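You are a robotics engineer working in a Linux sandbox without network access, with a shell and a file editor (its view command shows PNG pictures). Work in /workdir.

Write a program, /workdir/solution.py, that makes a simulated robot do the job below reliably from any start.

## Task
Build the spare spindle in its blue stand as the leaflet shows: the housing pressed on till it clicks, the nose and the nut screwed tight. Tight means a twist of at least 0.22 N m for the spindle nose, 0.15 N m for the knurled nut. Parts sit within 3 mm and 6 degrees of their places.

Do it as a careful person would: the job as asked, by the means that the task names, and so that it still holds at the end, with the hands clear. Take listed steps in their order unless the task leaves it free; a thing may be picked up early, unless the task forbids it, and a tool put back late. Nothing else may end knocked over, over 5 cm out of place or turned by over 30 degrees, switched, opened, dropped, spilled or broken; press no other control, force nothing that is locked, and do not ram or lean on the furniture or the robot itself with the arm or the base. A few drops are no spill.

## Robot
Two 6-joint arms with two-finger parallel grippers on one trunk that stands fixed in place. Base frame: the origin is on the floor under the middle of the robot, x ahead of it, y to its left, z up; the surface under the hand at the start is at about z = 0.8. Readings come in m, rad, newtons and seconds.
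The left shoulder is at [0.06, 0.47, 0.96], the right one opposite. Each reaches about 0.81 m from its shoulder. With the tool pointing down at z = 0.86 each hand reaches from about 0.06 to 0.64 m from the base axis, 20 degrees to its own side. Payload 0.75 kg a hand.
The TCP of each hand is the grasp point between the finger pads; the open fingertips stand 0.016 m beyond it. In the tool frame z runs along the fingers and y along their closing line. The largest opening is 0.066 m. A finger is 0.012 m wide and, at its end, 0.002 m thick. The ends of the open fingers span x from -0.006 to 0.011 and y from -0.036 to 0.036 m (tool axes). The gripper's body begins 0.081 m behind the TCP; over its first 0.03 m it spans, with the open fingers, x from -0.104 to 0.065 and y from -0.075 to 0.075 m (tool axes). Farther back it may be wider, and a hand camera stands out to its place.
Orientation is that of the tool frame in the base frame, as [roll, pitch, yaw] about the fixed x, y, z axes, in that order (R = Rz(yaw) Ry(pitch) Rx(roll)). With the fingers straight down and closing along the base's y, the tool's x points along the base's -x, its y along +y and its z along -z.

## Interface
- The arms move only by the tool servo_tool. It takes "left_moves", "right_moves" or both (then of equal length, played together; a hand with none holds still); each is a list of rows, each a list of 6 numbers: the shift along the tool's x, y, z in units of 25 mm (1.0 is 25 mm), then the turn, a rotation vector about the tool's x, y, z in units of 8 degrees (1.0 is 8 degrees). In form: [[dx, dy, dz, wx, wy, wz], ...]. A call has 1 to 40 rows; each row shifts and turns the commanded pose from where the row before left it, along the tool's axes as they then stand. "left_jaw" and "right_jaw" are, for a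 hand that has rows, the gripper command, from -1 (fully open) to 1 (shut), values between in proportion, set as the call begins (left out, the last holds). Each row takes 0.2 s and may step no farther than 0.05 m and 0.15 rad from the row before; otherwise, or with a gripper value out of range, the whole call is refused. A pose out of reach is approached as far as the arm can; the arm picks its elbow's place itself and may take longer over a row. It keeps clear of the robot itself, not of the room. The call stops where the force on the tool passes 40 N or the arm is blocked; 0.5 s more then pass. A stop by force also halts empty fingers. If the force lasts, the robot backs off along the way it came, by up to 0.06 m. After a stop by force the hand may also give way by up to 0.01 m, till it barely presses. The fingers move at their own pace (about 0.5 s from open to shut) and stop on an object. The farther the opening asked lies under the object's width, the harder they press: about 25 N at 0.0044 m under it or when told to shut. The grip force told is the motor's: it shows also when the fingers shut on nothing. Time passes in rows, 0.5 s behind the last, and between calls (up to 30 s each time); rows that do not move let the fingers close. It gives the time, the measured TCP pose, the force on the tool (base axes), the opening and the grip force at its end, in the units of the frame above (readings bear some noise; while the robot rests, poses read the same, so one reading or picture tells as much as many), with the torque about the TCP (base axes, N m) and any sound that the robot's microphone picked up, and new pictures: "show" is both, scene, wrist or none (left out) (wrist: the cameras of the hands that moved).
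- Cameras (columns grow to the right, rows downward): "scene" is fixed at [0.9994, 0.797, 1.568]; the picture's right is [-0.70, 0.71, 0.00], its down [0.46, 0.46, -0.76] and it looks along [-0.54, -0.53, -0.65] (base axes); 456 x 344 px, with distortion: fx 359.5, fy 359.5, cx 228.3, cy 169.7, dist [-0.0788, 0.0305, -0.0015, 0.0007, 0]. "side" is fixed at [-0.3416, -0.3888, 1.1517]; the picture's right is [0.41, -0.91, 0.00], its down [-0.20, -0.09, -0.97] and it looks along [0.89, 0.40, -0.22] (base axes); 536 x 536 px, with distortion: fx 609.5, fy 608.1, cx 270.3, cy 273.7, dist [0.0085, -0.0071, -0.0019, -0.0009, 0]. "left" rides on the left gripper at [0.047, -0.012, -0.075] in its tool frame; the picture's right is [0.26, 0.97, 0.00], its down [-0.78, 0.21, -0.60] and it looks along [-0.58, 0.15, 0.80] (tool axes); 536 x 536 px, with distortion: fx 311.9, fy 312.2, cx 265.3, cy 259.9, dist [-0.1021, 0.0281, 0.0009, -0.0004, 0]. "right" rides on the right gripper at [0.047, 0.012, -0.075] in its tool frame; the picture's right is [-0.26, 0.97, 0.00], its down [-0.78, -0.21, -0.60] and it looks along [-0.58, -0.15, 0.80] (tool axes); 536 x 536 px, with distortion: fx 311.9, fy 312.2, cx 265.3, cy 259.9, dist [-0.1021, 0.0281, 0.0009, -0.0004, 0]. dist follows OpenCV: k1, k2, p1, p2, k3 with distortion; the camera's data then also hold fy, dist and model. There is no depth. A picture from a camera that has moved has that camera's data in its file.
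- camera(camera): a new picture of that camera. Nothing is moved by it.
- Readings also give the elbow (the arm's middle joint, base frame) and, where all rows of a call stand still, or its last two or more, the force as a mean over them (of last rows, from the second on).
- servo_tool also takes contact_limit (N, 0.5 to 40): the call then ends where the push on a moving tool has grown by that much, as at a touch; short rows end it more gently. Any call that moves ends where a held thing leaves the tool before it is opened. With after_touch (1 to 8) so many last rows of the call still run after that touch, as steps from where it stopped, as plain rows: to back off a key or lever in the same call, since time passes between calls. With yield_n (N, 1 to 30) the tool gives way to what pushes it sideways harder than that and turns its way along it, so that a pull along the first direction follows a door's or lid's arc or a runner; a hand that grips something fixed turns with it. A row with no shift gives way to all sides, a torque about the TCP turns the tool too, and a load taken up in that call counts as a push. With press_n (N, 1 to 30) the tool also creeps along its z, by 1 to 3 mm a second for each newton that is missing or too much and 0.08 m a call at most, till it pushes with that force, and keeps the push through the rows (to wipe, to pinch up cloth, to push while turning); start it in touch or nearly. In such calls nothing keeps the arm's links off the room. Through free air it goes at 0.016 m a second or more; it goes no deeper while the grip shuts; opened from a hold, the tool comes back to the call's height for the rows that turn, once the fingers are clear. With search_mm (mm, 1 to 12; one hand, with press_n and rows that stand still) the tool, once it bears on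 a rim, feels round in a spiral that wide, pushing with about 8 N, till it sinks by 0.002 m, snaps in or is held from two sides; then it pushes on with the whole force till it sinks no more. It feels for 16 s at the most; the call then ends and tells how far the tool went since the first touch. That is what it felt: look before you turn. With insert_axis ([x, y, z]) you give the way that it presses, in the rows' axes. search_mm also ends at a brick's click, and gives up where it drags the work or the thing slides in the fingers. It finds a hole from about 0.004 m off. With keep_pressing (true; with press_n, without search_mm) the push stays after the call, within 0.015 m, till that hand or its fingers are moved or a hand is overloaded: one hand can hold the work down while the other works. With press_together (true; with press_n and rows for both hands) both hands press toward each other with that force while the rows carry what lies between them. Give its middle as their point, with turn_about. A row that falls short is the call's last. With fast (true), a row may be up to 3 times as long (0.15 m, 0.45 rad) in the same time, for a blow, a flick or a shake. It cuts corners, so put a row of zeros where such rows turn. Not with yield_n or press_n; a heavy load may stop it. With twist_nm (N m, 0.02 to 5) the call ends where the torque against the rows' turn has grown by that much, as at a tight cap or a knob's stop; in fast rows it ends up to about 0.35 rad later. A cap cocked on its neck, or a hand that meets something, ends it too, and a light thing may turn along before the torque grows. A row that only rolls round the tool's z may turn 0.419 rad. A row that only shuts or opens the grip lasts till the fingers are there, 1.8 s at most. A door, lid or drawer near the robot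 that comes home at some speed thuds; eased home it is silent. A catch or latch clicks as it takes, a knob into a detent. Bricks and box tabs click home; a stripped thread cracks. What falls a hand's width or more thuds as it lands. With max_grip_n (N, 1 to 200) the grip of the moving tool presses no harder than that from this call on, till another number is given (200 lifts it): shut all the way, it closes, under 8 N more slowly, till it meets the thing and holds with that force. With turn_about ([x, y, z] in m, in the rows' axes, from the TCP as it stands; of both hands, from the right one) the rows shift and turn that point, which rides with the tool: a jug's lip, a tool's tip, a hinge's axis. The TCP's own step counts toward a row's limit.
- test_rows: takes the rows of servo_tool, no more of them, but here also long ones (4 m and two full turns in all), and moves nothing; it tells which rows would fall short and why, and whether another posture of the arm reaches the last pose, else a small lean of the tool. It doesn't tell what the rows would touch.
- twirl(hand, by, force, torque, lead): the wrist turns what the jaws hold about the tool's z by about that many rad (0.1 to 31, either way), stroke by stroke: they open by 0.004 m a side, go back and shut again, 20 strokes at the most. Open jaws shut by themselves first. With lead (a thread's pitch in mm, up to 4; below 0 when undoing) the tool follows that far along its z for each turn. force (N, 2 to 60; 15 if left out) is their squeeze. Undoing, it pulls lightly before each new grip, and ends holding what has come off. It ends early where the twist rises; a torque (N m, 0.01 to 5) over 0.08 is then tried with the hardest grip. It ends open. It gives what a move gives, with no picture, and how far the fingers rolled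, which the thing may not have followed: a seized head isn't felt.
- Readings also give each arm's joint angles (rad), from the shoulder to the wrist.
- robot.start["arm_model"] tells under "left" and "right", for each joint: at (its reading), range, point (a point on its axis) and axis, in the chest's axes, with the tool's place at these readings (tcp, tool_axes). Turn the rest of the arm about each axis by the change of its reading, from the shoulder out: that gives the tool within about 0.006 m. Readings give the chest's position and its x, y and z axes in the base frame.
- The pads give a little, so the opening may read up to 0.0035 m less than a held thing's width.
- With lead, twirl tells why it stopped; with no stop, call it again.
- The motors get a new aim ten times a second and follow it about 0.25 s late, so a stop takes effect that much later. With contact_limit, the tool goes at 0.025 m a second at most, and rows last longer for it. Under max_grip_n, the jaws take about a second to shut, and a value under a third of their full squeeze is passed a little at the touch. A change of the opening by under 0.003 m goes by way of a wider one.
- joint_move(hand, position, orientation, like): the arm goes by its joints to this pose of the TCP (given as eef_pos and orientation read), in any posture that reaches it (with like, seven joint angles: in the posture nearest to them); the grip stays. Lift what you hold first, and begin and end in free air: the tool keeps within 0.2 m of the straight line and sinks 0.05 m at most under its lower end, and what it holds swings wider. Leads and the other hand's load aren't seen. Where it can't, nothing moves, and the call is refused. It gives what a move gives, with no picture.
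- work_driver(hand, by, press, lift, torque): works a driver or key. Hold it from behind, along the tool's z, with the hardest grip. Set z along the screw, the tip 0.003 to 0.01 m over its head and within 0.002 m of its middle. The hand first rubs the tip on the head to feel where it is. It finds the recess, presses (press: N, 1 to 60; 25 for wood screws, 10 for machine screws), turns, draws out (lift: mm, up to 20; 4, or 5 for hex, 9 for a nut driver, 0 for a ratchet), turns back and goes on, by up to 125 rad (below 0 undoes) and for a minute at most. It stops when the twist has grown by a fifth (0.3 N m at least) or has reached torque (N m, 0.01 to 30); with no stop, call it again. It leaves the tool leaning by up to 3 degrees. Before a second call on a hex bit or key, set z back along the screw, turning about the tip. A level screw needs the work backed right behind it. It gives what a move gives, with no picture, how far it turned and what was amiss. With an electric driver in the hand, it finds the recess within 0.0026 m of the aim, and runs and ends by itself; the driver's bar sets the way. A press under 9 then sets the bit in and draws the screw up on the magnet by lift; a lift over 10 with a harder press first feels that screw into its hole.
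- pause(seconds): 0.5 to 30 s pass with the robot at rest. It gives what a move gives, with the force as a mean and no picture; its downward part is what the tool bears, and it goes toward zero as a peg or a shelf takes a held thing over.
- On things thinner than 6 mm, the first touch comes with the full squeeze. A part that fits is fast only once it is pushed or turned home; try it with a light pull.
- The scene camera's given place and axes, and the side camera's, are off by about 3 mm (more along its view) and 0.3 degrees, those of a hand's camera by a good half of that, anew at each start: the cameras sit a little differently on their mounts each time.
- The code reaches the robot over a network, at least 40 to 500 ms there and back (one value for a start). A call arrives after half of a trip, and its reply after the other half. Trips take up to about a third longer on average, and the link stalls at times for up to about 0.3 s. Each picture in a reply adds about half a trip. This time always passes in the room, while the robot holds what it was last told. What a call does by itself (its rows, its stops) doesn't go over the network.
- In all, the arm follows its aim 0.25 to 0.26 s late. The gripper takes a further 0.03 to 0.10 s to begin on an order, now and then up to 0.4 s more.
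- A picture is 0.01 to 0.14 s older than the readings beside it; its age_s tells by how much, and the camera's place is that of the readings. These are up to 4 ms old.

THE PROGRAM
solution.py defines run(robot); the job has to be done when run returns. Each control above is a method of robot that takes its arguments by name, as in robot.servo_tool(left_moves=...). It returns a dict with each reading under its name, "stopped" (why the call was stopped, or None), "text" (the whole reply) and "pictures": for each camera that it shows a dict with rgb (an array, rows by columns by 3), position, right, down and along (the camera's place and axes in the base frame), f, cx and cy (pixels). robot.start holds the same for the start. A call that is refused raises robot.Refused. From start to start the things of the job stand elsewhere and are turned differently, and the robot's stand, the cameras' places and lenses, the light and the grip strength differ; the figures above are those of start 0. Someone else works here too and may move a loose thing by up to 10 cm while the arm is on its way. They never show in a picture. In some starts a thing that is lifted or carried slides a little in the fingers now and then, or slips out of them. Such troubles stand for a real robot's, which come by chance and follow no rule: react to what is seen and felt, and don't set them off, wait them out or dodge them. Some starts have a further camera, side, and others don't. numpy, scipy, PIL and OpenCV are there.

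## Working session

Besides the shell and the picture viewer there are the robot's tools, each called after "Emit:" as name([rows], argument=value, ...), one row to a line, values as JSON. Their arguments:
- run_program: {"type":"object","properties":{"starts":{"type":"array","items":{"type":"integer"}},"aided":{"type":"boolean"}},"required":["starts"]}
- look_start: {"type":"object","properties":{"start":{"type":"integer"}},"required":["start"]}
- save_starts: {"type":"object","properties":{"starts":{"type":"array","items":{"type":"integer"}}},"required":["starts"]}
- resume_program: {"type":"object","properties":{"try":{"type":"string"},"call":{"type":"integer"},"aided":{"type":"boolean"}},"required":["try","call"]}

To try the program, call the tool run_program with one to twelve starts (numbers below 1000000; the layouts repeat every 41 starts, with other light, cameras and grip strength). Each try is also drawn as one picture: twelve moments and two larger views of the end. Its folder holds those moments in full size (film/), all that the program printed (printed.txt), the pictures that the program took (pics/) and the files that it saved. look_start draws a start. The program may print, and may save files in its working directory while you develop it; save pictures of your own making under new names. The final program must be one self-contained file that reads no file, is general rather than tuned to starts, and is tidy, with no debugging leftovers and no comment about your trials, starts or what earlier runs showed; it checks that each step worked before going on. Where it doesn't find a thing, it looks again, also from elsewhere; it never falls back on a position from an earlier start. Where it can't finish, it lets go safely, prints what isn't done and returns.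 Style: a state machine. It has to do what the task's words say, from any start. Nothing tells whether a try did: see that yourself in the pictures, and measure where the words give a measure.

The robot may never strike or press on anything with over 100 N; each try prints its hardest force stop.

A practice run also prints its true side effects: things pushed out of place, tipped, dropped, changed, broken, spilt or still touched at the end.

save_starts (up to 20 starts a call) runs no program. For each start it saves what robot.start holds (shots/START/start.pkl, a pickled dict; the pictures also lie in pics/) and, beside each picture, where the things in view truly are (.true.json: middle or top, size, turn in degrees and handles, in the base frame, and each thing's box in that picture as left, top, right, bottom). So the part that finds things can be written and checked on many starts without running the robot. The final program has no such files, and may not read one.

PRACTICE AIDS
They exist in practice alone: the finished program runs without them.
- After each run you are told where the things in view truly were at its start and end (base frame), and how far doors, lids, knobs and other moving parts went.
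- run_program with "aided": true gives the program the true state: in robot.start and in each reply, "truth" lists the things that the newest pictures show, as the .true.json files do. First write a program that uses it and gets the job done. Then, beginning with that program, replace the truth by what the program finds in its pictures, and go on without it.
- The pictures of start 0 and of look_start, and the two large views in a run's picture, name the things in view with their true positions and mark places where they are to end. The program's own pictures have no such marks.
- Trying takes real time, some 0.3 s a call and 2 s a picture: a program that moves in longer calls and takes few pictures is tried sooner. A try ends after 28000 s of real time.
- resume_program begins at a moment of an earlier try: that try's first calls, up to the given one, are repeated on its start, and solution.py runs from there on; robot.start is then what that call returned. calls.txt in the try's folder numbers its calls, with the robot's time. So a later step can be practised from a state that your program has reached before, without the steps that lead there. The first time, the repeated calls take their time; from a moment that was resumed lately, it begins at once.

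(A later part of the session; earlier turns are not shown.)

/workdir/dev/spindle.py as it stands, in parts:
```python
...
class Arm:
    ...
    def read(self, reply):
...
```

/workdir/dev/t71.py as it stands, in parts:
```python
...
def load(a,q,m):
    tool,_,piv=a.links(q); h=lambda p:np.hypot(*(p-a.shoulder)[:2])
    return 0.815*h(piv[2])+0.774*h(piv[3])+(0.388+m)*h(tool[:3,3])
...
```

```bash
cd /workdir; cat dev/full.py dev/st.sh dev/n.sh dev/ed.py
```

```text
"""runs the job with notes, pictures and checkpoints"""
import sys; sys.path.insert(0,'/workdir/dev')
from devtools import *
import glob, traceback
class Full:
    def __init__(s,robot):
        s.robot=Log(robot); s.robot.last=robot.start; s.f=open('notes.txt','w'); s.k=0; s.name=os.path.basename(os.getcwd()); s.start=int(s.name.split('start')[1].split('_')[0]); s.n0=0
        spindle.note=s.note; os.makedirs('my',exist_ok=True); os.makedirs('ck',exist_ok=True); s.t0=time.time(); s.fits=open('fits.pkl','wb'); s.job=None
    def p(s,*a): print(f'[{s.robot.n+s.n0}]',*a,file=s.f,flush=True)
    def note(s,what,*a):
        c=s.job.cell
        if what=='measure':
            views,things,support=a; s.k+=1; fr=sys._getframe(2); names=[]
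            while fr and (fr.f_code.co_name!='step' or 'state' not in fr.f_locals): names.append(fr.f_code.co_name); fr=fr.f_back
            who='<'.join(n for n in names if n not in('calibrate','examine','look') and n[0]!='<')
            part=things[0] if things else None
            if things:
                shown=list(things)
                cv2.imwrite(f'my/{s.k:03d}_{names[-1]}.jpg',np.hstack([crop(v,shown,c.hiders(arm),(things[-1] if 'screw' in names else part).middle,134,2,spacing=6) for arm,v in views.items()]))
            pickle.dump(dict(n=s.robot.n,k=s.k,who=who,things=[t.name for t in things],views={a_.side:(v.pose,v.doubt,v.agreement,np.packbits(v.mask),a_.tool,a_.opening) for a_,v in views.items()},poses={t.name:t.pose for t in c.known_parts()}),s.fits); s.fits.flush()
            sh=' '.join(f'{t.name.split()[-1]}:{n}/{w:.2f}' for (v,t),(n,w) in support.items() if n and (t in things[:2] or t.name=='stand'))
            cam=' '.join(f'{arm.side[0]}:{v.agreement:.2f},{np.linalg.norm(twist_between(v.expected,v.pose)[:3])*1e3:.1f}mm' for arm,v in views.items())
            x=''
            if part and 'screw' not in names:
                x=f'{(part.place*1e3).round(1)} tilt {(part.axis[:2]*57.3).round(1)}'
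                for arm in c.arms:
                    if arm.held is part: G=arm.in_hand; x+=f' inhand {((apply(G,UP*part.grip)-PINCH)*1e3).round(1)} lean {np.degrees(np.arctan2(-G[0,2],-G[2,2])):.0f}'
                if len(things)>1: x+=f' guide {(things[1].place*1e3).round(1)} {(things[1].axis[:2]*57.3).round(1)}'
            s.p(f'#{s.k}',who,x,sh,cam)
        elif what=='state':
            j=s.job; t=s.robot.last['time_s']
            s.p('==',a[0],j.part.name if j.to_do else '',f't={t:.0f} real={time.time()-s.t0:.0f} cpu={time.process_time():.0f}')
            r=c.robot; c.robot=None; ov,vw=j.overviews,j.views; j.overviews,j.views=[],[]; j.visits[State[a[0]]]-=1
            pickle.dump((j,a[0],s.robot.n+s.n0),open(f'ck/{s.robot.n+s.n0}_{t:.1f}_{a[0]}.pkl','wb')); c.robot=r; j.overviews,j.views=ov,vw; j.visits[State[a[0]]]+=1
        elif a and isinstance(a[0],Arm):
            arm=a[0]; s.p(what,arm.side,f'open {arm.opening*1e3:.1f}','pinch',(apply(arm.tool,PINCH)*1e3).round(1),'F',arm.force,*a[1:],*[f"{x['name'][-5:]} y{x['yaw']:.0f} z{x['foot_top_z'][0]*1e3-810:.0f}" for x in s.robot.last.get('truth') or [] if what=='turn' and x['name'] in('rotor','knurled nut','dust ring')])
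        else: s.p(what,*[x.round(1) if isinstance(x,np.ndarray) and what!='screwing' else x for x in a])
def run(robot):
    d=Full(robot)
    cfg=eval(open('/workdir/dev/cfg.txt').read()) if os.path.exists('/workdir/dev/cfg.txt') else {}
    if robot.start['time_s']>0.5:
        job,name,d.n0=pickle.load(open(cfg['resume'],'rb')); job.cell.robot=d.robot; state=State[name]; job.cell.furniture=furniture(); job.cell.__dict__.setdefault('latched',False)
        print('resumed',name,[np.abs(Arm(a.side,robot.start).q-a.q).max().round(4) for a in job.cell.arms]); job.cell.take(robot.start)
        for n,p in job.cell.parts.items(): p.__dict__.update({k:v for k,v in Part(n).__dict__.items() if k not in('pose','doubt','sure','seated')})
    else: job,state=Job(d.robot),State.WAKE
    d.job=job; spindle.print=lambda *a:(d.p('PRINT',*a),print(*a) if 'in place' not in a[0] else 0)
    try:
        if 'exp' in cfg: exec(open(cfg['exp']).read(),{**vars(spindle),'job':job,'cell':job.cell,'d':d}); state=State[cfg.get('then','DONE')]
        while state is not State.DONE:
            state=job.step(state)
            if job.to_do and (job.part.name==cfg.get('stop') or time.time()-d.t0>cfg.get('limit',6000)): break
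    except Exception: traceback.print_exc(limit=-4,file=sys.stdout); d.p(traceback.format_exc())
    print('left:',len(job.to_do),'sim',round(d.robot.last['time_s']),'real',round(time.time()-d.t0),'calls',d.robot.n)
#!/bin/bash
# states of a run, one line for each part
grep -E "==|PRINT" runs/$1/notes.txt | awk '{ if ($2=="==") { n=$4; if ($5 !~ /^t=/) n=$5; if ($6 !~ /^(t=|real|cpu)/) n=$6; if (n!=p) printf "\n%s %s:", n, $(NF-2); p=n; printf " %s%s", $3, $1 } else if ($0 !~ /in place/) printf " !!" } END {print ""}' | sed 's/\[\([0-9]*\)\]/@\1/g; s/INSERT@[0-9]* RELEASE@[0-9]* CHECK@[0-9]*/irc/g; s/PLAN@[0-9]* GRIP@[0-9]* LIFT@[0-9]* ALIGN/pgla/g'
#!/bin/bash
awk -v a=$2 -v b=$3 '{k=substr($1,2)+0; if(k>=a&&k<=b)print}' /workdir/runs/$1/notes.txt | tr -s ' ' | sed 's/pinch //; s/\[ /[/g' | cut -c1-${4:-190}
def sub(f,a,b,n=1):
    f=f if '/' in f else [g for g in __import__('glob').glob('/workdir/src/'+f+'*')][0]
    s=open(f).read(); assert a in s,(f,a); assert n!=1 or s.count(a)==1,('many',f,a); open(f,'w').write(s.replace(a,b))
```

Emit:
run_program(starts=[177,143,124,157])

```text
start 177: the program ran to its end; ended at 1422 s after 613 calls; force stops 0; side effects: none; picture: runs/052_start177/film.png
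truly, at the start (base frame, m): rear cover middle [0.372, 0.006, 0.823], turned -42.0 degrees; small bearing middle [0.314, -0.127, 0.813], turned -21.0 degrees; rotor middle [0.525, 0.065, 0.89], turned -90.0 degrees; cooling fan middle [0.451, 0.07, 0.815], turned -58.0 degrees; large bearing middle [0.327, -0.206, 0.816], turned 95.0 degrees; dust ring middle [0.524, -0.307, 0.814], turned -51.0 degrees; brass collet middle [0.524, -0.183, 0.819], turned -42.0 degrees; long trimming burr middle [0.535, -0.38, 0.835], turned -90.0 degrees; motor housing middle [0.473, -0.006, 0.847], turned -19.0 degrees; spindle nose middle [0.454, -0.272, 0.828], turned 72.0 degrees; knurled nut middle [0.504, -0.467, 0.812], turned -52.0 degrees; spindle build stand middle [0.445, -0.16, 0.826], turned -90.0 degrees; spindle kit board middle [0.45, -0.16, 0.82], turned -90.0 degrees; spindle leaflet middle [0.45, 0.398, 0.933], turned -85.0 degrees; toggle clamp lever middle [0.679, -0.247, 0.917], turned to -0.0 degrees (shut 0.0, open 62.0)
truly, at the end (base frame, m): rear cover middle [0.445, -0.161, 0.848], turned -94.0 degrees; small bearing middle [0.445, -0.161, 0.861], turned -172.0 degrees; rotor middle [0.445, -0.161, 0.917], turned 91.0 degrees; cooling fan middle [0.446, -0.161, 0.932], turned -168.0 degrees; large bearing middle [0.445, -0.161, 0.943], turned -119.0 degrees; dust ring middle [0.445, -0.161, 0.96], turned -45.0 degrees; long trimming burr middle [0.445, -0.161, 1.01], turned -166.0 degrees; motor housing middle [0.445, -0.161, 0.892], turned -41.0 degrees; spindle nose middle [0.445, -0.161, 0.937], turned 78.0 degrees; knurled nut middle [0.445, -0.161, 0.995], turned -164.0 degrees; spindle leaflet middle [0.45, 0.398, 0.933], turned -85.0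 degrees; spindle build stand middle [0.445, -0.161, 0.826], turned -90.0 degrees; spindle kit board middle [0.45, -0.16, 0.82], turned -90.0 degrees
truly, parts that move: toggle clamp lever turns from 0 (shut) to 62 (open) degrees: -0 at the start, -0 to -0 on the way, -0 at the end; toggle clamp arm turns from -1 (shut) to 100 (open) degrees: 0 at the start, 0 to 0 on the way, 0 at the end
GRIP: the rear cover is not where it was
The spindle nose took a twist of 0.29 N m
The knurled nut took a twist of 0.17 N m
left: 0 sim 1422 real 2136 calls 613

start 143: the program ran to its end; ended at 1526 s after 622 calls; force stops 0; side effects: none; picture: runs/052_start143/film.png
truly, at the start (base frame, m): rear cover middle [0.387, 0.07, 0.823], turned -84.0 degrees; small bearing middle [0.44, 0.307, 0.816], turned -4.0 degrees; rotor middle [0.575, 0.315, 0.89], turned -90.0 degrees; cooling fan middle [0.384, 0.367, 0.815], turned -135.0 degrees; large bearing middle [0.463, -0.188, 0.816], turned 33.0 degrees; dust ring middle [0.402, -0.037, 0.814], turned 21.0 degrees; brass collet middle [0.453, -0.071, 0.819], turned 44.0 degrees; long trimming burr middle [0.585, -0.13, 0.835], turned -90.0 degrees; motor housing middle [0.515, 0.25, 0.847], turned -172.0 degrees; spindle nose middle [0.572, -0.05, 0.828], turned 14.0 degrees; knurled nut middle [0.355, -0.168, 0.815], turned 41.0 degrees; spindle build stand middle [0.495, 0.09, 0.826], turned -90.0 degrees; spindle kit board middle [0.5, 0.09, 0.82], turned -90.0 degrees; toggle clamp lever middle [0.729, 0.003, 0.917], turned to -0.0 degrees (shut 0.0, open 62.0)
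truly, at the end (base frame, m): rear cover middle [0.496, 0.09, 0.848], turned -69.0 degrees; small bearing middle [0.496, 0.09, 0.861], turned -62.0 degrees; rotor middle [0.496, 0.09, 0.917], turned 85.0 degrees; cooling fan middle [0.496, 0.09, 0.932], turned -34.0 degrees; large bearing middle [0.496, 0.09, 0.943], turned 166.0 degrees; dust ring middle [0.496, 0.09, 0.96], turned 32.0 degrees; brass collet middle [0.496, 0.09, 0.994], turned -79.0 degrees; long trimming burr middle [0.496, 0.09, 1.01], turned -146.0 degrees; motor housing middle [0.496, 0.09, 0.892], turned 152.0 degrees; spindle nose middle [0.496, 0.09, 0.937], turned 26.0 degrees; knurled nut middle [0.496, 0.09, 0.995], turned 107.0 degrees
truly, parts that move: toggle clamp lever turns from 0 (shut) to 62 (open) degrees: -0 at the start, -0 to -0 on the way, -0 at the end; toggle clamp arm turns from -1 (shut) to 100 (open) degrees: 0 at the start, 0 to 0 on the way, 0 at the end
The spindle nose took a twist of 0.29 N m
The knurled nut took a twist of 0.17 N m
left: 0 sim 1526 real 2372 calls 622

start 124: the program ran to its end; ended at 1362 s after 593 calls; force stops 0; side effects: none; picture: runs/052_start124/film.png
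truly, at the start (base frame, m): rear cover middle [0.294, -0.126, 0.823], turned 50.0 degrees; small bearing middle [0.42, 0.235, 0.816], turned 82.0 degrees; rotor middle [0.475, 0.215, 0.89], turned -90.0 degrees; cooling fan middle [0.31, 0.171, 0.815], turned 92.0 degrees; large bearing middle [0.282, 0.015, 0.816], turned 177.0 degrees; dust ring middle [0.285, -0.266, 0.814], turned -29.0 degrees; brass collet middle [0.357, -0.306, 0.806], turned -49.0 degrees; long trimming burr middle [0.485, -0.23, 0.835], turned -90.0 degrees; motor housing middle [0.425, 0.156, 0.847], turned 11.0 degrees; spindle nose middle [0.397, -0.149, 0.828], turned -118.0 degrees; knurled nut middle [0.392, 0.077, 0.821], turned 30.0 degrees; spindle build stand middle [0.395, -0.01, 0.826], turned -90.0 degrees; spindle kit board middle [0.4, -0.01, 0.82], turned -90.0 degrees; toggle clamp lever middle [0.629, -0.097, 0.917], turned to -0.0 degrees (shut 0.0, open 62.0); black router burr middle [0.69, 0.181, 0.85], turned 0.0 degrees; collet nut middle [0.69, 0.208, 0.85], turned 0.0 degrees
truly, at the end (base frame, m): rear cover middle [0.394, -0.01, 0.848], turned 73.0 degrees; small bearing middle [0.394, -0.01, 0.861], turned -27.0 degrees; rotor middle [0.394, -0.01, 0.917], turned -119.0 degrees; large bearing middle [0.394, -0.01, 0.943], turned -3.0 degrees; dust ring middle [0.394, -0.01, 0.96], turned 88.0 degrees; brass collet middle [0.394, -0.01, 0.994], turned 97.0 degrees; long trimming burr middle [0.394, -0.01, 1.01], turned 1.0 degrees; motor housing middle [0.394, -0.01, 0.892], turned -16.0 degrees; spindle nose middle [0.394, -0.01, 0.937], turned -127.0 degrees; knurled nut middle [0.394, -0.01, 0.995], turned 130.0 degrees; spindle build stand middle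 [0.395, -0.01, 0.826], turned -90.0 degrees; spindle leaflet middle [0.4, 0.532, 0.933], turned -90.0 degrees
truly, parts that move: toggle clamp lever turns from 0 (shut) to 62 (open) degrees: -0 at the start, -0 to -0 on the way, -0 at the end; toggle clamp arm turns from -1 (shut) to 100 (open) degrees: 0 at the start, 0 to 0 on the way, 0 at the end
The spindle nose took a twist of 0.29 N m
The knurled nut took a twist of 0.20 N m
left: 0 sim 1362 real 2041 calls 593

start 157: the program ran to its end; ended at 1798 s after 684 calls; force stops 0; side effects: none; picture: runs/052_start157/film.png
truly, at the start (base frame, m): rear cover middle [0.272, 0.246, 0.823], turned -81.0 degrees; small bearing middle [0.249, 0.107, 0.806], turned -42.0 degrees; rotor middle [0.475, 0.215, 0.89], turned -90.0 degrees; cooling fan middle [0.283, -0.028, 0.815], turned 143.0 degrees; large bearing middle [0.312, 0.081, 0.816], turned 47.0 degrees; dust ring middle [0.256, -0.14, 0.804], turned -58.0 degrees; brass collet middle [0.435, -0.3, 0.806], turned -130.0 degrees; long trimming burr middle [0.485, -0.23, 0.835], turned -90.0 degrees; motor housing middle [0.427, 0.143, 0.847], turned 89.0 degrees; spindle nose middle [0.283, -0.318, 0.818], turned -63.0 degrees; knurled nut middle [0.471, -0.306, 0.812], turned -6.0 degrees; spindle build stand middle [0.395, -0.01, 0.826], turned -90.0 degrees; spindle kit board middle [0.4, -0.01, 0.82], turned -90.0 degrees; toggle clamp lever middle [0.629, -0.097, 0.917], turned to -0.0 degrees (shut 0.0, open 62.0); spindle leaflet middle [0.425, 0.5, 0.933], turned -90.0 degrees; carbon offcut middle [0.715, -0.279, 0.911], turned -90.0 degrees
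truly, at the end (base frame, m): rear cover middle [0.395, -0.01, 0.848], turned 135.0 degrees; small bearing middle [0.395, -0.01, 0.861], turned 47.0 degrees; rotor middle [0.395, -0.01, 0.917], turned -64.0 degrees; cooling fan middle [0.395, -0.01, 0.932], turned -84.0 degrees; large bearing middle [0.395, -0.01, 0.943], turned -40.0 degrees; dust ring middle [0.395, -0.01, 0.96], turned 176.0 degrees; brass collet middle [0.395, -0.01, 0.994], turned -64.0 degrees; long trimming burr middle [0.394, -0.01, 1.01], turned 74.0 degrees; motor housing middle [0.395, -0.01, 0.892], turned 51.0 degrees; spindle nose middle [0.395, -0.01, 0.937], turned 80.0 degrees; knurled nut middle [0.395, -0.01, 0.995], turned -125.0 degrees; spindle leaflet middle [0.425, 0.5, 0.933], turned -90.0 degrees; spindle build stand middle [0.395, -0.01, 0.826], turned -90.0 degrees
truly, parts that move: toggle clamp lever turns from 0 (shut) to 62 (open) degrees: -0 at the start, -0 to -0 on the way, -0 at the end; toggle clamp arm turns from -1 (shut) to 100 (open) degrees: 0 at the start, 0 to 0 on the way, 0 at the end
The spindle nose took a twist of 0.29 N m
The knurled nut took a twist of 0.15 N m
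left: 0 sim 1798 real 2788 calls 684
```

```bash
cd /workdir; for r in 052_start177 052_start143 052_start124 052_start157; do echo "--- $r"; dev/st.sh $r; done
```

```text
--- 052_start177

cover t=0: WAKE@0 LOCATE@2 SURVEY@2 PLAN@28 GRIP@28 !! RECOVER@31 SEARCH@31 pgla@48 irc
bearing t=197: PLAN@72 INSPECT@72 pgla@88 irc
rotor t=278: pgla@120 irc
housing t=361: pgla@157 irc
fan t=445: pgla@205 irc
bearing t=520: pgla@242 irc
nose t=586: pgla@279 irc SCREW@306 !! CHECK@366
ring t=800: pgla@380 irc
collet t=871: PLAN@402 INSPECT@402 pgla@419 irc
burr t=952: pgla@451 irc
nut t=1012: PLAN@472 INSPECT@472 pgla@489 SET_DOWN@489 PLAN@499 INSPECT@499 pgla@514 irc SCREW@541 !! CHECK@608
real=2123 t=1397: FINISH@609
--- 052_start143

cover t=0: WAKE@0 LOCATE@1 SURVEY@1 pgla@38 irc
bearing t=171: pgla@72 irc
rotor t=235: pgla@105 irc
housing t=307: pgla@142 irc
fan t=391: pgla@193 irc
bearing t=468: pgla@230 irc
nose t=544: pgla@266 SET_DOWN@266 PLAN@276 INSPECT@276 pgla@292 irc SCREW@318 !! CHECK@369
ring t=810: pgla@383 irc
collet t=894: PLAN@405 INSPECT@405 pgla@422 irc
burr t=974: pgla@452 irc
nut t=1052: PLAN@473 INSPECT@473 pgla@490 irc SCREW@518 !! CHECK@599 CLICK@600 CHECK@617
real=2363 t=1512: FINISH@620
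--- 052_start124

cover t=0: WAKE@0 LOCATE@2 SURVEY@2 pgla@39 irc
bearing t=172: pgla@73 irc
rotor t=254: pgla@106 irc
housing t=327: pgla@141 irc
fan t=412: pgla@190 irc
bearing t=482: pgla@226 irc
nose t=546: pgla@262 irc SCREW@290 !! CHECK@350
ring t=768: pgla@365 irc
collet t=847: PLAN@386 INSPECT@386 pgla@402 SET_DOWN@402 PLAN@412 INSPECT@412 pgla@427 irc
burr t=995: pgla@459 irc
nut t=1065: pgla@490 irc SCREW@517 !! CHECK@589
real=2028 t=1341: FINISH@590
--- 052_start157

cover t=0: WAKE@0 LOCATE@1 SURVEY@1 pgla@38 irc
bearing t=188: pgla@73 irc
rotor t=263: pgla@106 irc
housing t=343: pgla@142 irc
fan t=436: pgla@191 irc
bearing t=509: pgla@228 irc
nose t=580: pgla@262 irc SCREW@290 !! CHECK@347
ring t=818: pgla@361 irc
collet t=900: PLAN@383 INSPECT@383 pgla@399 SET_DOWN@399 PLAN@409 INSPECT@409 pgla@425 irc CLICK@454 CHECK@470
burr t=1166: pgla@486 irc
nut t=1234: PLAN@505 INSPECT@505 pgla@522 SET_DOWN@522 PLAN@534 INSPECT@534 pgla@550 irc SCREW@579 !! CHECK@660 CLICK@661 CHECK@678
real=2780 t=1786: FINISH@682
```

View /workdir/runs/052_start157/film.png

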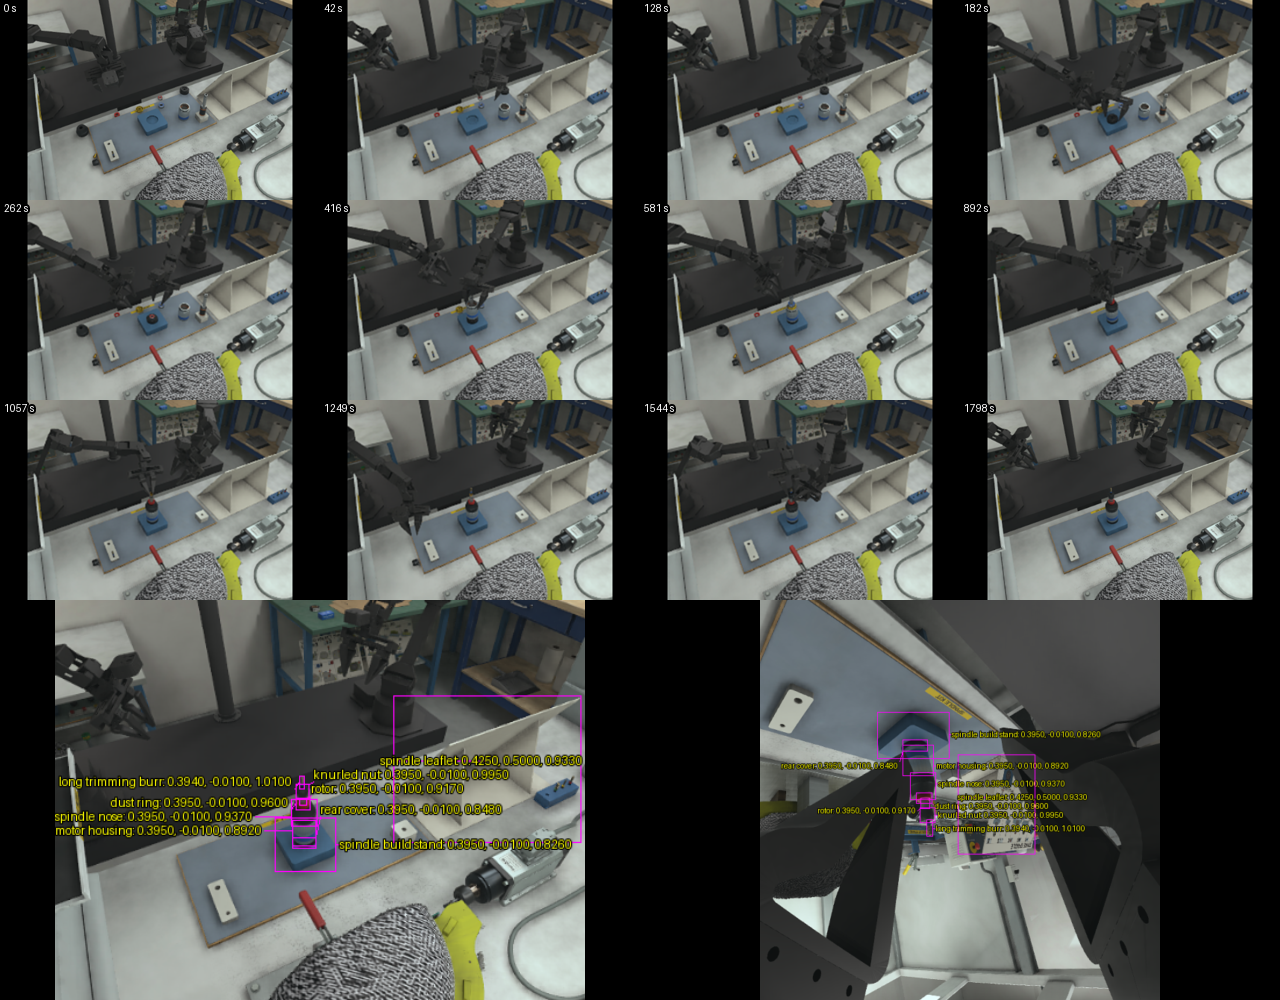

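```bash
cd /workdir; cat dev/calls.py; cat > dev/t76.py <<'E'
import glob,pickle,re,sys,numpy as np,os
for d in sorted(glob.glob('/workdir/runs/0[45]*')):
    try: pr=open(d+'/printed.txt').read()
    except: continue
    m=re.findall(r'nut took a twist of ([0-9.]+)',pr)
    if not m: continue
    t=open(d+'/notes.txt').read()
    sc=re.findall(r'screwing (\w+) ([0-9.]+) ([-0-9.]+) ([-0-9.]+)',t)[-1]
    L=[]
    f=open(d+'/log.pkl','rb')
    try:
        while True: L.append(pickle.load(f))
    except Exception: pass
    g={s:[] for s in('left','right')}
    for e in L:
        r=[x for x in (e if isinstance(e,(list,tuple)) else [e]) if isinstance(x,dict) and 'left_grip_force' in x]
        for x in r:
            for s in g:
                if 0.011<x[s+'_gripper_width']<0.015: g[s].append(x[s+'_grip_force'])
    print(os.path.basename(d),m,sc[0],sc[1],round(float(sc[2])-float(sc[3])),{s:(round(np.median(v),1) if v else None,len(v)) for s,v in g.items()})
E
python dev/t76.py
```

```text
from devtools import *
def show(run,a,b):
    L=load(f'/workdir/runs/{run}/log.pkl',False); T=start_truth(int(run.split('start')[1])); S=np.r_[T['spindle build stand']['centre'][:2],0.81]
    for e in L[a:b+1]:
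        r,kw=e['r'],e['kw']; o=f"{e['n']} {r['time_s']:.1f} "
        for h in('left','right'):
            if h+'_moves' in kw: o+=f"{h[0]}{len(kw[h+'_moves'])}r j{kw.get(h+'_jaw',9):.2f} "
        o+=' '.join(f'{k}={v}' for k,v in kw.items() if '_moves' not in k and '_jaw' not in k and k!='show')
        for h in('left','right'):
            p=(np.array(r[h+'_eef_pos'])-S)*1e3
            if np.hypot(*p[:2])<200: o+=f" |{h[0]} {p.round().astype(int)} w{r[h+'_gripper_width']*1e3:.1f} g{r[h+'_grip_force']:.0f} F{np.round(r[h+'_force']).astype(int)} Tz{r[h+'_torque'][2]:.2f}"
        print(o,r.get('heard',''),(r['stopped'] or '')[:70])
if __name__=='__main__': show(sys.argv[1],int(sys.argv[2]),int(sys.argv[3]))
048_start127 ['0.22'] right 17.0 135 {'left': (None, 0), 'right': (None, 0)}
048_start42 ['0.20'] left 38.0 135 {'left': (None, 0), 'right': (None, 0)}
048_start63 ['0.24', '0.19'] right 17.0 105 {'left': (None, 0), 'right': (None, 0)}
049_start136 ['0.15'] right 17.0 180 {'left': (None, 0), 'right': (None, 0)}
051_start126 ['0.19'] left 38.0 37 {'left': (None, 0), 'right': (None, 0)}
051_start144 ['0.17'] right 24.0 135 {'left': (None, 0), 'right': (None, 0)}
051_start147 ['0.19'] left 24.0 45 {'left': (None, 0), 'right': (None, 0)}
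051_start174 ['0.19'] right 24.0 105 {'left': (None, 0), 'right': (None, 0)}
052_start124 ['0.20'] right 24.0 120 {'left': (None, 0), 'right': (None, 0)}
052_start143 ['0.17'] left 24.0 112 {'left': (None, 0), 'right': (None, 0)}
052_start157 ['0.15'] right 24.0 120 {'left': (None, 0), 'right': (None, 0)}
052_start177 ['0.17'] right 17.0 180 {'left': (None, 0), 'right': (None, 0)}
```

```bash
cd /workdir; dev/n.sh 052_start157 579 684 170 | grep -v "#" | head -120; ls v | head -50
```

```text
[579] == SCREW knurled nut t=1436 real=1718 cpu=199
[579] screwing right 24.0 113.60051964451486 -6.399480355485127 [0.34 -0.92 0.17]
[586] hold left open 47.8 [-1. 1.7 168. ] F [-2.9 2.7 0.9]
[587] hold left open 47.8 [0.5 -2.2 169.1] F [-2.5 3.8 0.9]
[588] gap left open 18.0 [0.4 -2.7 168.4] F [-2.4 2.7 2.5]
[589] hold left open 18.0 [0.9 -1.5 164.5] F [-0.4 1.3 3.2]
[590] hold left open 18.0 [0.5 -1. 164.5] F [2.2 -1.8 4.6]
[592] hold left open 14.0 [0.5 -0.8 164.8] F [1. -1.6 1.1]
[597] there right open 41.4 [-2.2 1.7 187.4] F [0. 1.3 2.4]
[599] regrip right open 23.6 [0.7 0.2 187.8] F [-6.7 -7.1 0.9] False
[600] turn right open 23.6 [-0.3 0.9 187.3] F [0. -7.4 0.1] -5 0.24 False 0.014 [-0.3 -1.2 164.7] False
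[602] regrip right open 24.2 [-0.3 0.4 187.1] F [-8.2 -7.7 -0.5] False
[603] turn right open 23.1 [-0.4 1.2 186.5] F [-0.9 -8.8 0.1] -5 0.24 False 0.014 [0. -0.9 164.6] False
[605] regrip right open 24.2 [0.4 0.7 187.4] F [-2.7 -3. 2.3] False
[606] turn right open 24.1 [-0.1 0.6 187.2] F [-1.7 -8.2 -1.4] -5 0.24 False 0.014 [-0.2 -1.3 164.6] False
[608] regrip right open 24.2 [-0.8 2. 187.4] F [-6.4 -7.4 -0.1] False
[609] turn right open 23.8 [0. -0.5 186.8] F [0.2 -8.3 0.1] -6 0.24 False 0.014 [-1.6 -1.9 164.9] False
[611] regrip right open 23.7 [-0.8 0.4 188.3] F [-5.8 -6.4 -0.4] False
[612] turn right open 23.3 [0.3 -0.2 187.9] F [-1.9 -6.9 0.2] -5 0.24 False 0.014 [-1.4 -1.8 165. ] False
[614] regrip right open 24.4 [-0.8 0.7 186.2] F [-7.7 -8. -0.8] False
[615] turn right open 23.3 [-1.6 0.3 185.4] F [-2. -8. 0.6] -5 0.24 False 0.014 [-1. -1.7 164.9] False
[617] regrip right open 24.4 [-0.9 -0.3 187.8] F [-6.2 -6.1 0.6] False
[618] turn right open 24.3 [-0.6 0.6 187.5] F [-1. -7.4 0.6] -6 0.24 False 0.014 [-0.8 -1.4 164.9] False
[620] regrip right open 24.3 [-0.6 0.7 186.3] F [-7.1 -7.3 0.1] False
[621] turn right open 24.3 [0.1 0.1 185.9] F [0. -9.2 0.4] -6 0.24 False 0.014 [-1.1 -1.7 164.9] False
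[623] regrip right open 23.3 [-1. 1.3 187.3] F [-0.4 0.5 3.1] False
[624] turn right open 23.3 [0.7 -0.3 186.7] F [-0.1 -7.1 0.3] -6 0.24 False 0.014 [-1.7 -2.3 164.9] False
[626] regrip right open 24.4 [-0.2 0.9 186.4] F [2. 0.7 5.1] False
[627] turn right open 24.1 [-0.6 0.1 186.1] F [-1.8 -7.2 -0.7] -6 0.24 False 0.014 [-0.9 -1.6 164.9] False
[629] regrip right open 24.4 [-0.4 0.3 187.3] F [-8.8 -6.7 0.3] False
[630] turn right open 24.4 [-0.1 0.2 186.5] F [0.1 -7.2 0. ] -6 0.24 False 0.014 [-1.1 -1.5 164.8] False
[632] regrip right open 23.6 [-0.8 0.4 186.9] F [-7.5 -6.9 0.7] False
[633] turn right open 23.6 [0.7 0.6 186.6] F [0.1 -7.5 0. ] -7 0.24 False 0.014 [-0.3 -1.3 164.9] False
[635] regrip right open 24.3 [-0.7 1.5 187.8] F [-7.2 -6.3 -0.2] False
[636] turn right open 23.3 [-0.9 0.8 187.3] F [-1.4 -8. 0.1] -5 0.24 False 0.0142 [-1.1 -1.6 165. ] False
[638] regrip right open 24.0 [-0.3 -0.2 187.7] F [-6.4 -6.1 0.1] False
[639] turn right open 23.6 [-0.6 1. 187.3] F [-2.5 -8.8 -0.4] -5 0.24 False 0.0142 [-1. -1.5 164.5] False
[641] regrip right open 24.0 [-0.6 0.4 186. ] F [-3.8 -4.6 -0.7] False
[642] turn right open 23.5 [-0.8 1.2 186. ] F [-2.2 -7.7 0.4] -5 0.222 False 0.0142 [-0.8 -1.5 164.7] False
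[644] regrip right open 23.9 [-0.2 1.2 187.9] F [-7.3 -6.1 -0.5] False
[645] turn right open 23.5 [-1.1 0.8 187.7] F [-1.6 -8.7 -0.2] -6 0.204 False 0.0143 [-0.8 -1.5 164.8] False
[647] regrip right open 24.0 [0. 1.2 187. ] F [2.3 1.9 6.9] False
[648] turn right open 23.6 [-1.3 1.2 186.7] F [-1.3 -8.8 -1.1] -5 0.186 False 0.0142 [-0.9 -1.3 164.8] False
[650] regrip right open 24.2 [-0.1 0.3 187.7] F [-6.5 -8.2 -0.3] False
[651] turn right open 23.3 [-0.6 0.9 187.3] F [-1.2 -9.6 0.5] -5 0.168 False 0.0142 [-0.9 -1.6 164.6] False
[653] regrip right open 23.9 [-0.8 1.3 186.4] F [-7.7 -7.3 -0.3] False
[654] turn right open 23.2 [-1.2 -0.7 186.6] F [-5. -4.5 -2.3] 91 0.15 True 0.0143 [-0.8 -1.8 164.8] False
[660] PRINT The knurled nut took a twist of 0.15 N m
[660] == CHECK knurled nut t=1704 real=2692 cpu=216
[661] == CLICK knurled nut t=1705 real=2695 cpu=216
[670] hold left open 66.1 [-0.5 -2.7 73.3] F [-2.9 3. 1.7]
[671] hold left open 66.1 [0.3 -7.7 71.5] F [-2.9 3.7 1.8]
[673] hold left open 51.6 [0.3 -8.2 71.4] F [-0.1 -0.7 -0.8]
[674] press left open 51.5 [0.2 -7.4 70.2] F [2.9 -5.6 8.3] 3 True
[678] == CHECK knurled nut t=1767 real=2758 cpu=228
[682] PRINT The knurled nut is in place.
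[682] == FINISH t=1786 real=2780 cpu=233
a.png
a0.png
a1.png
a2.png
b.png
```

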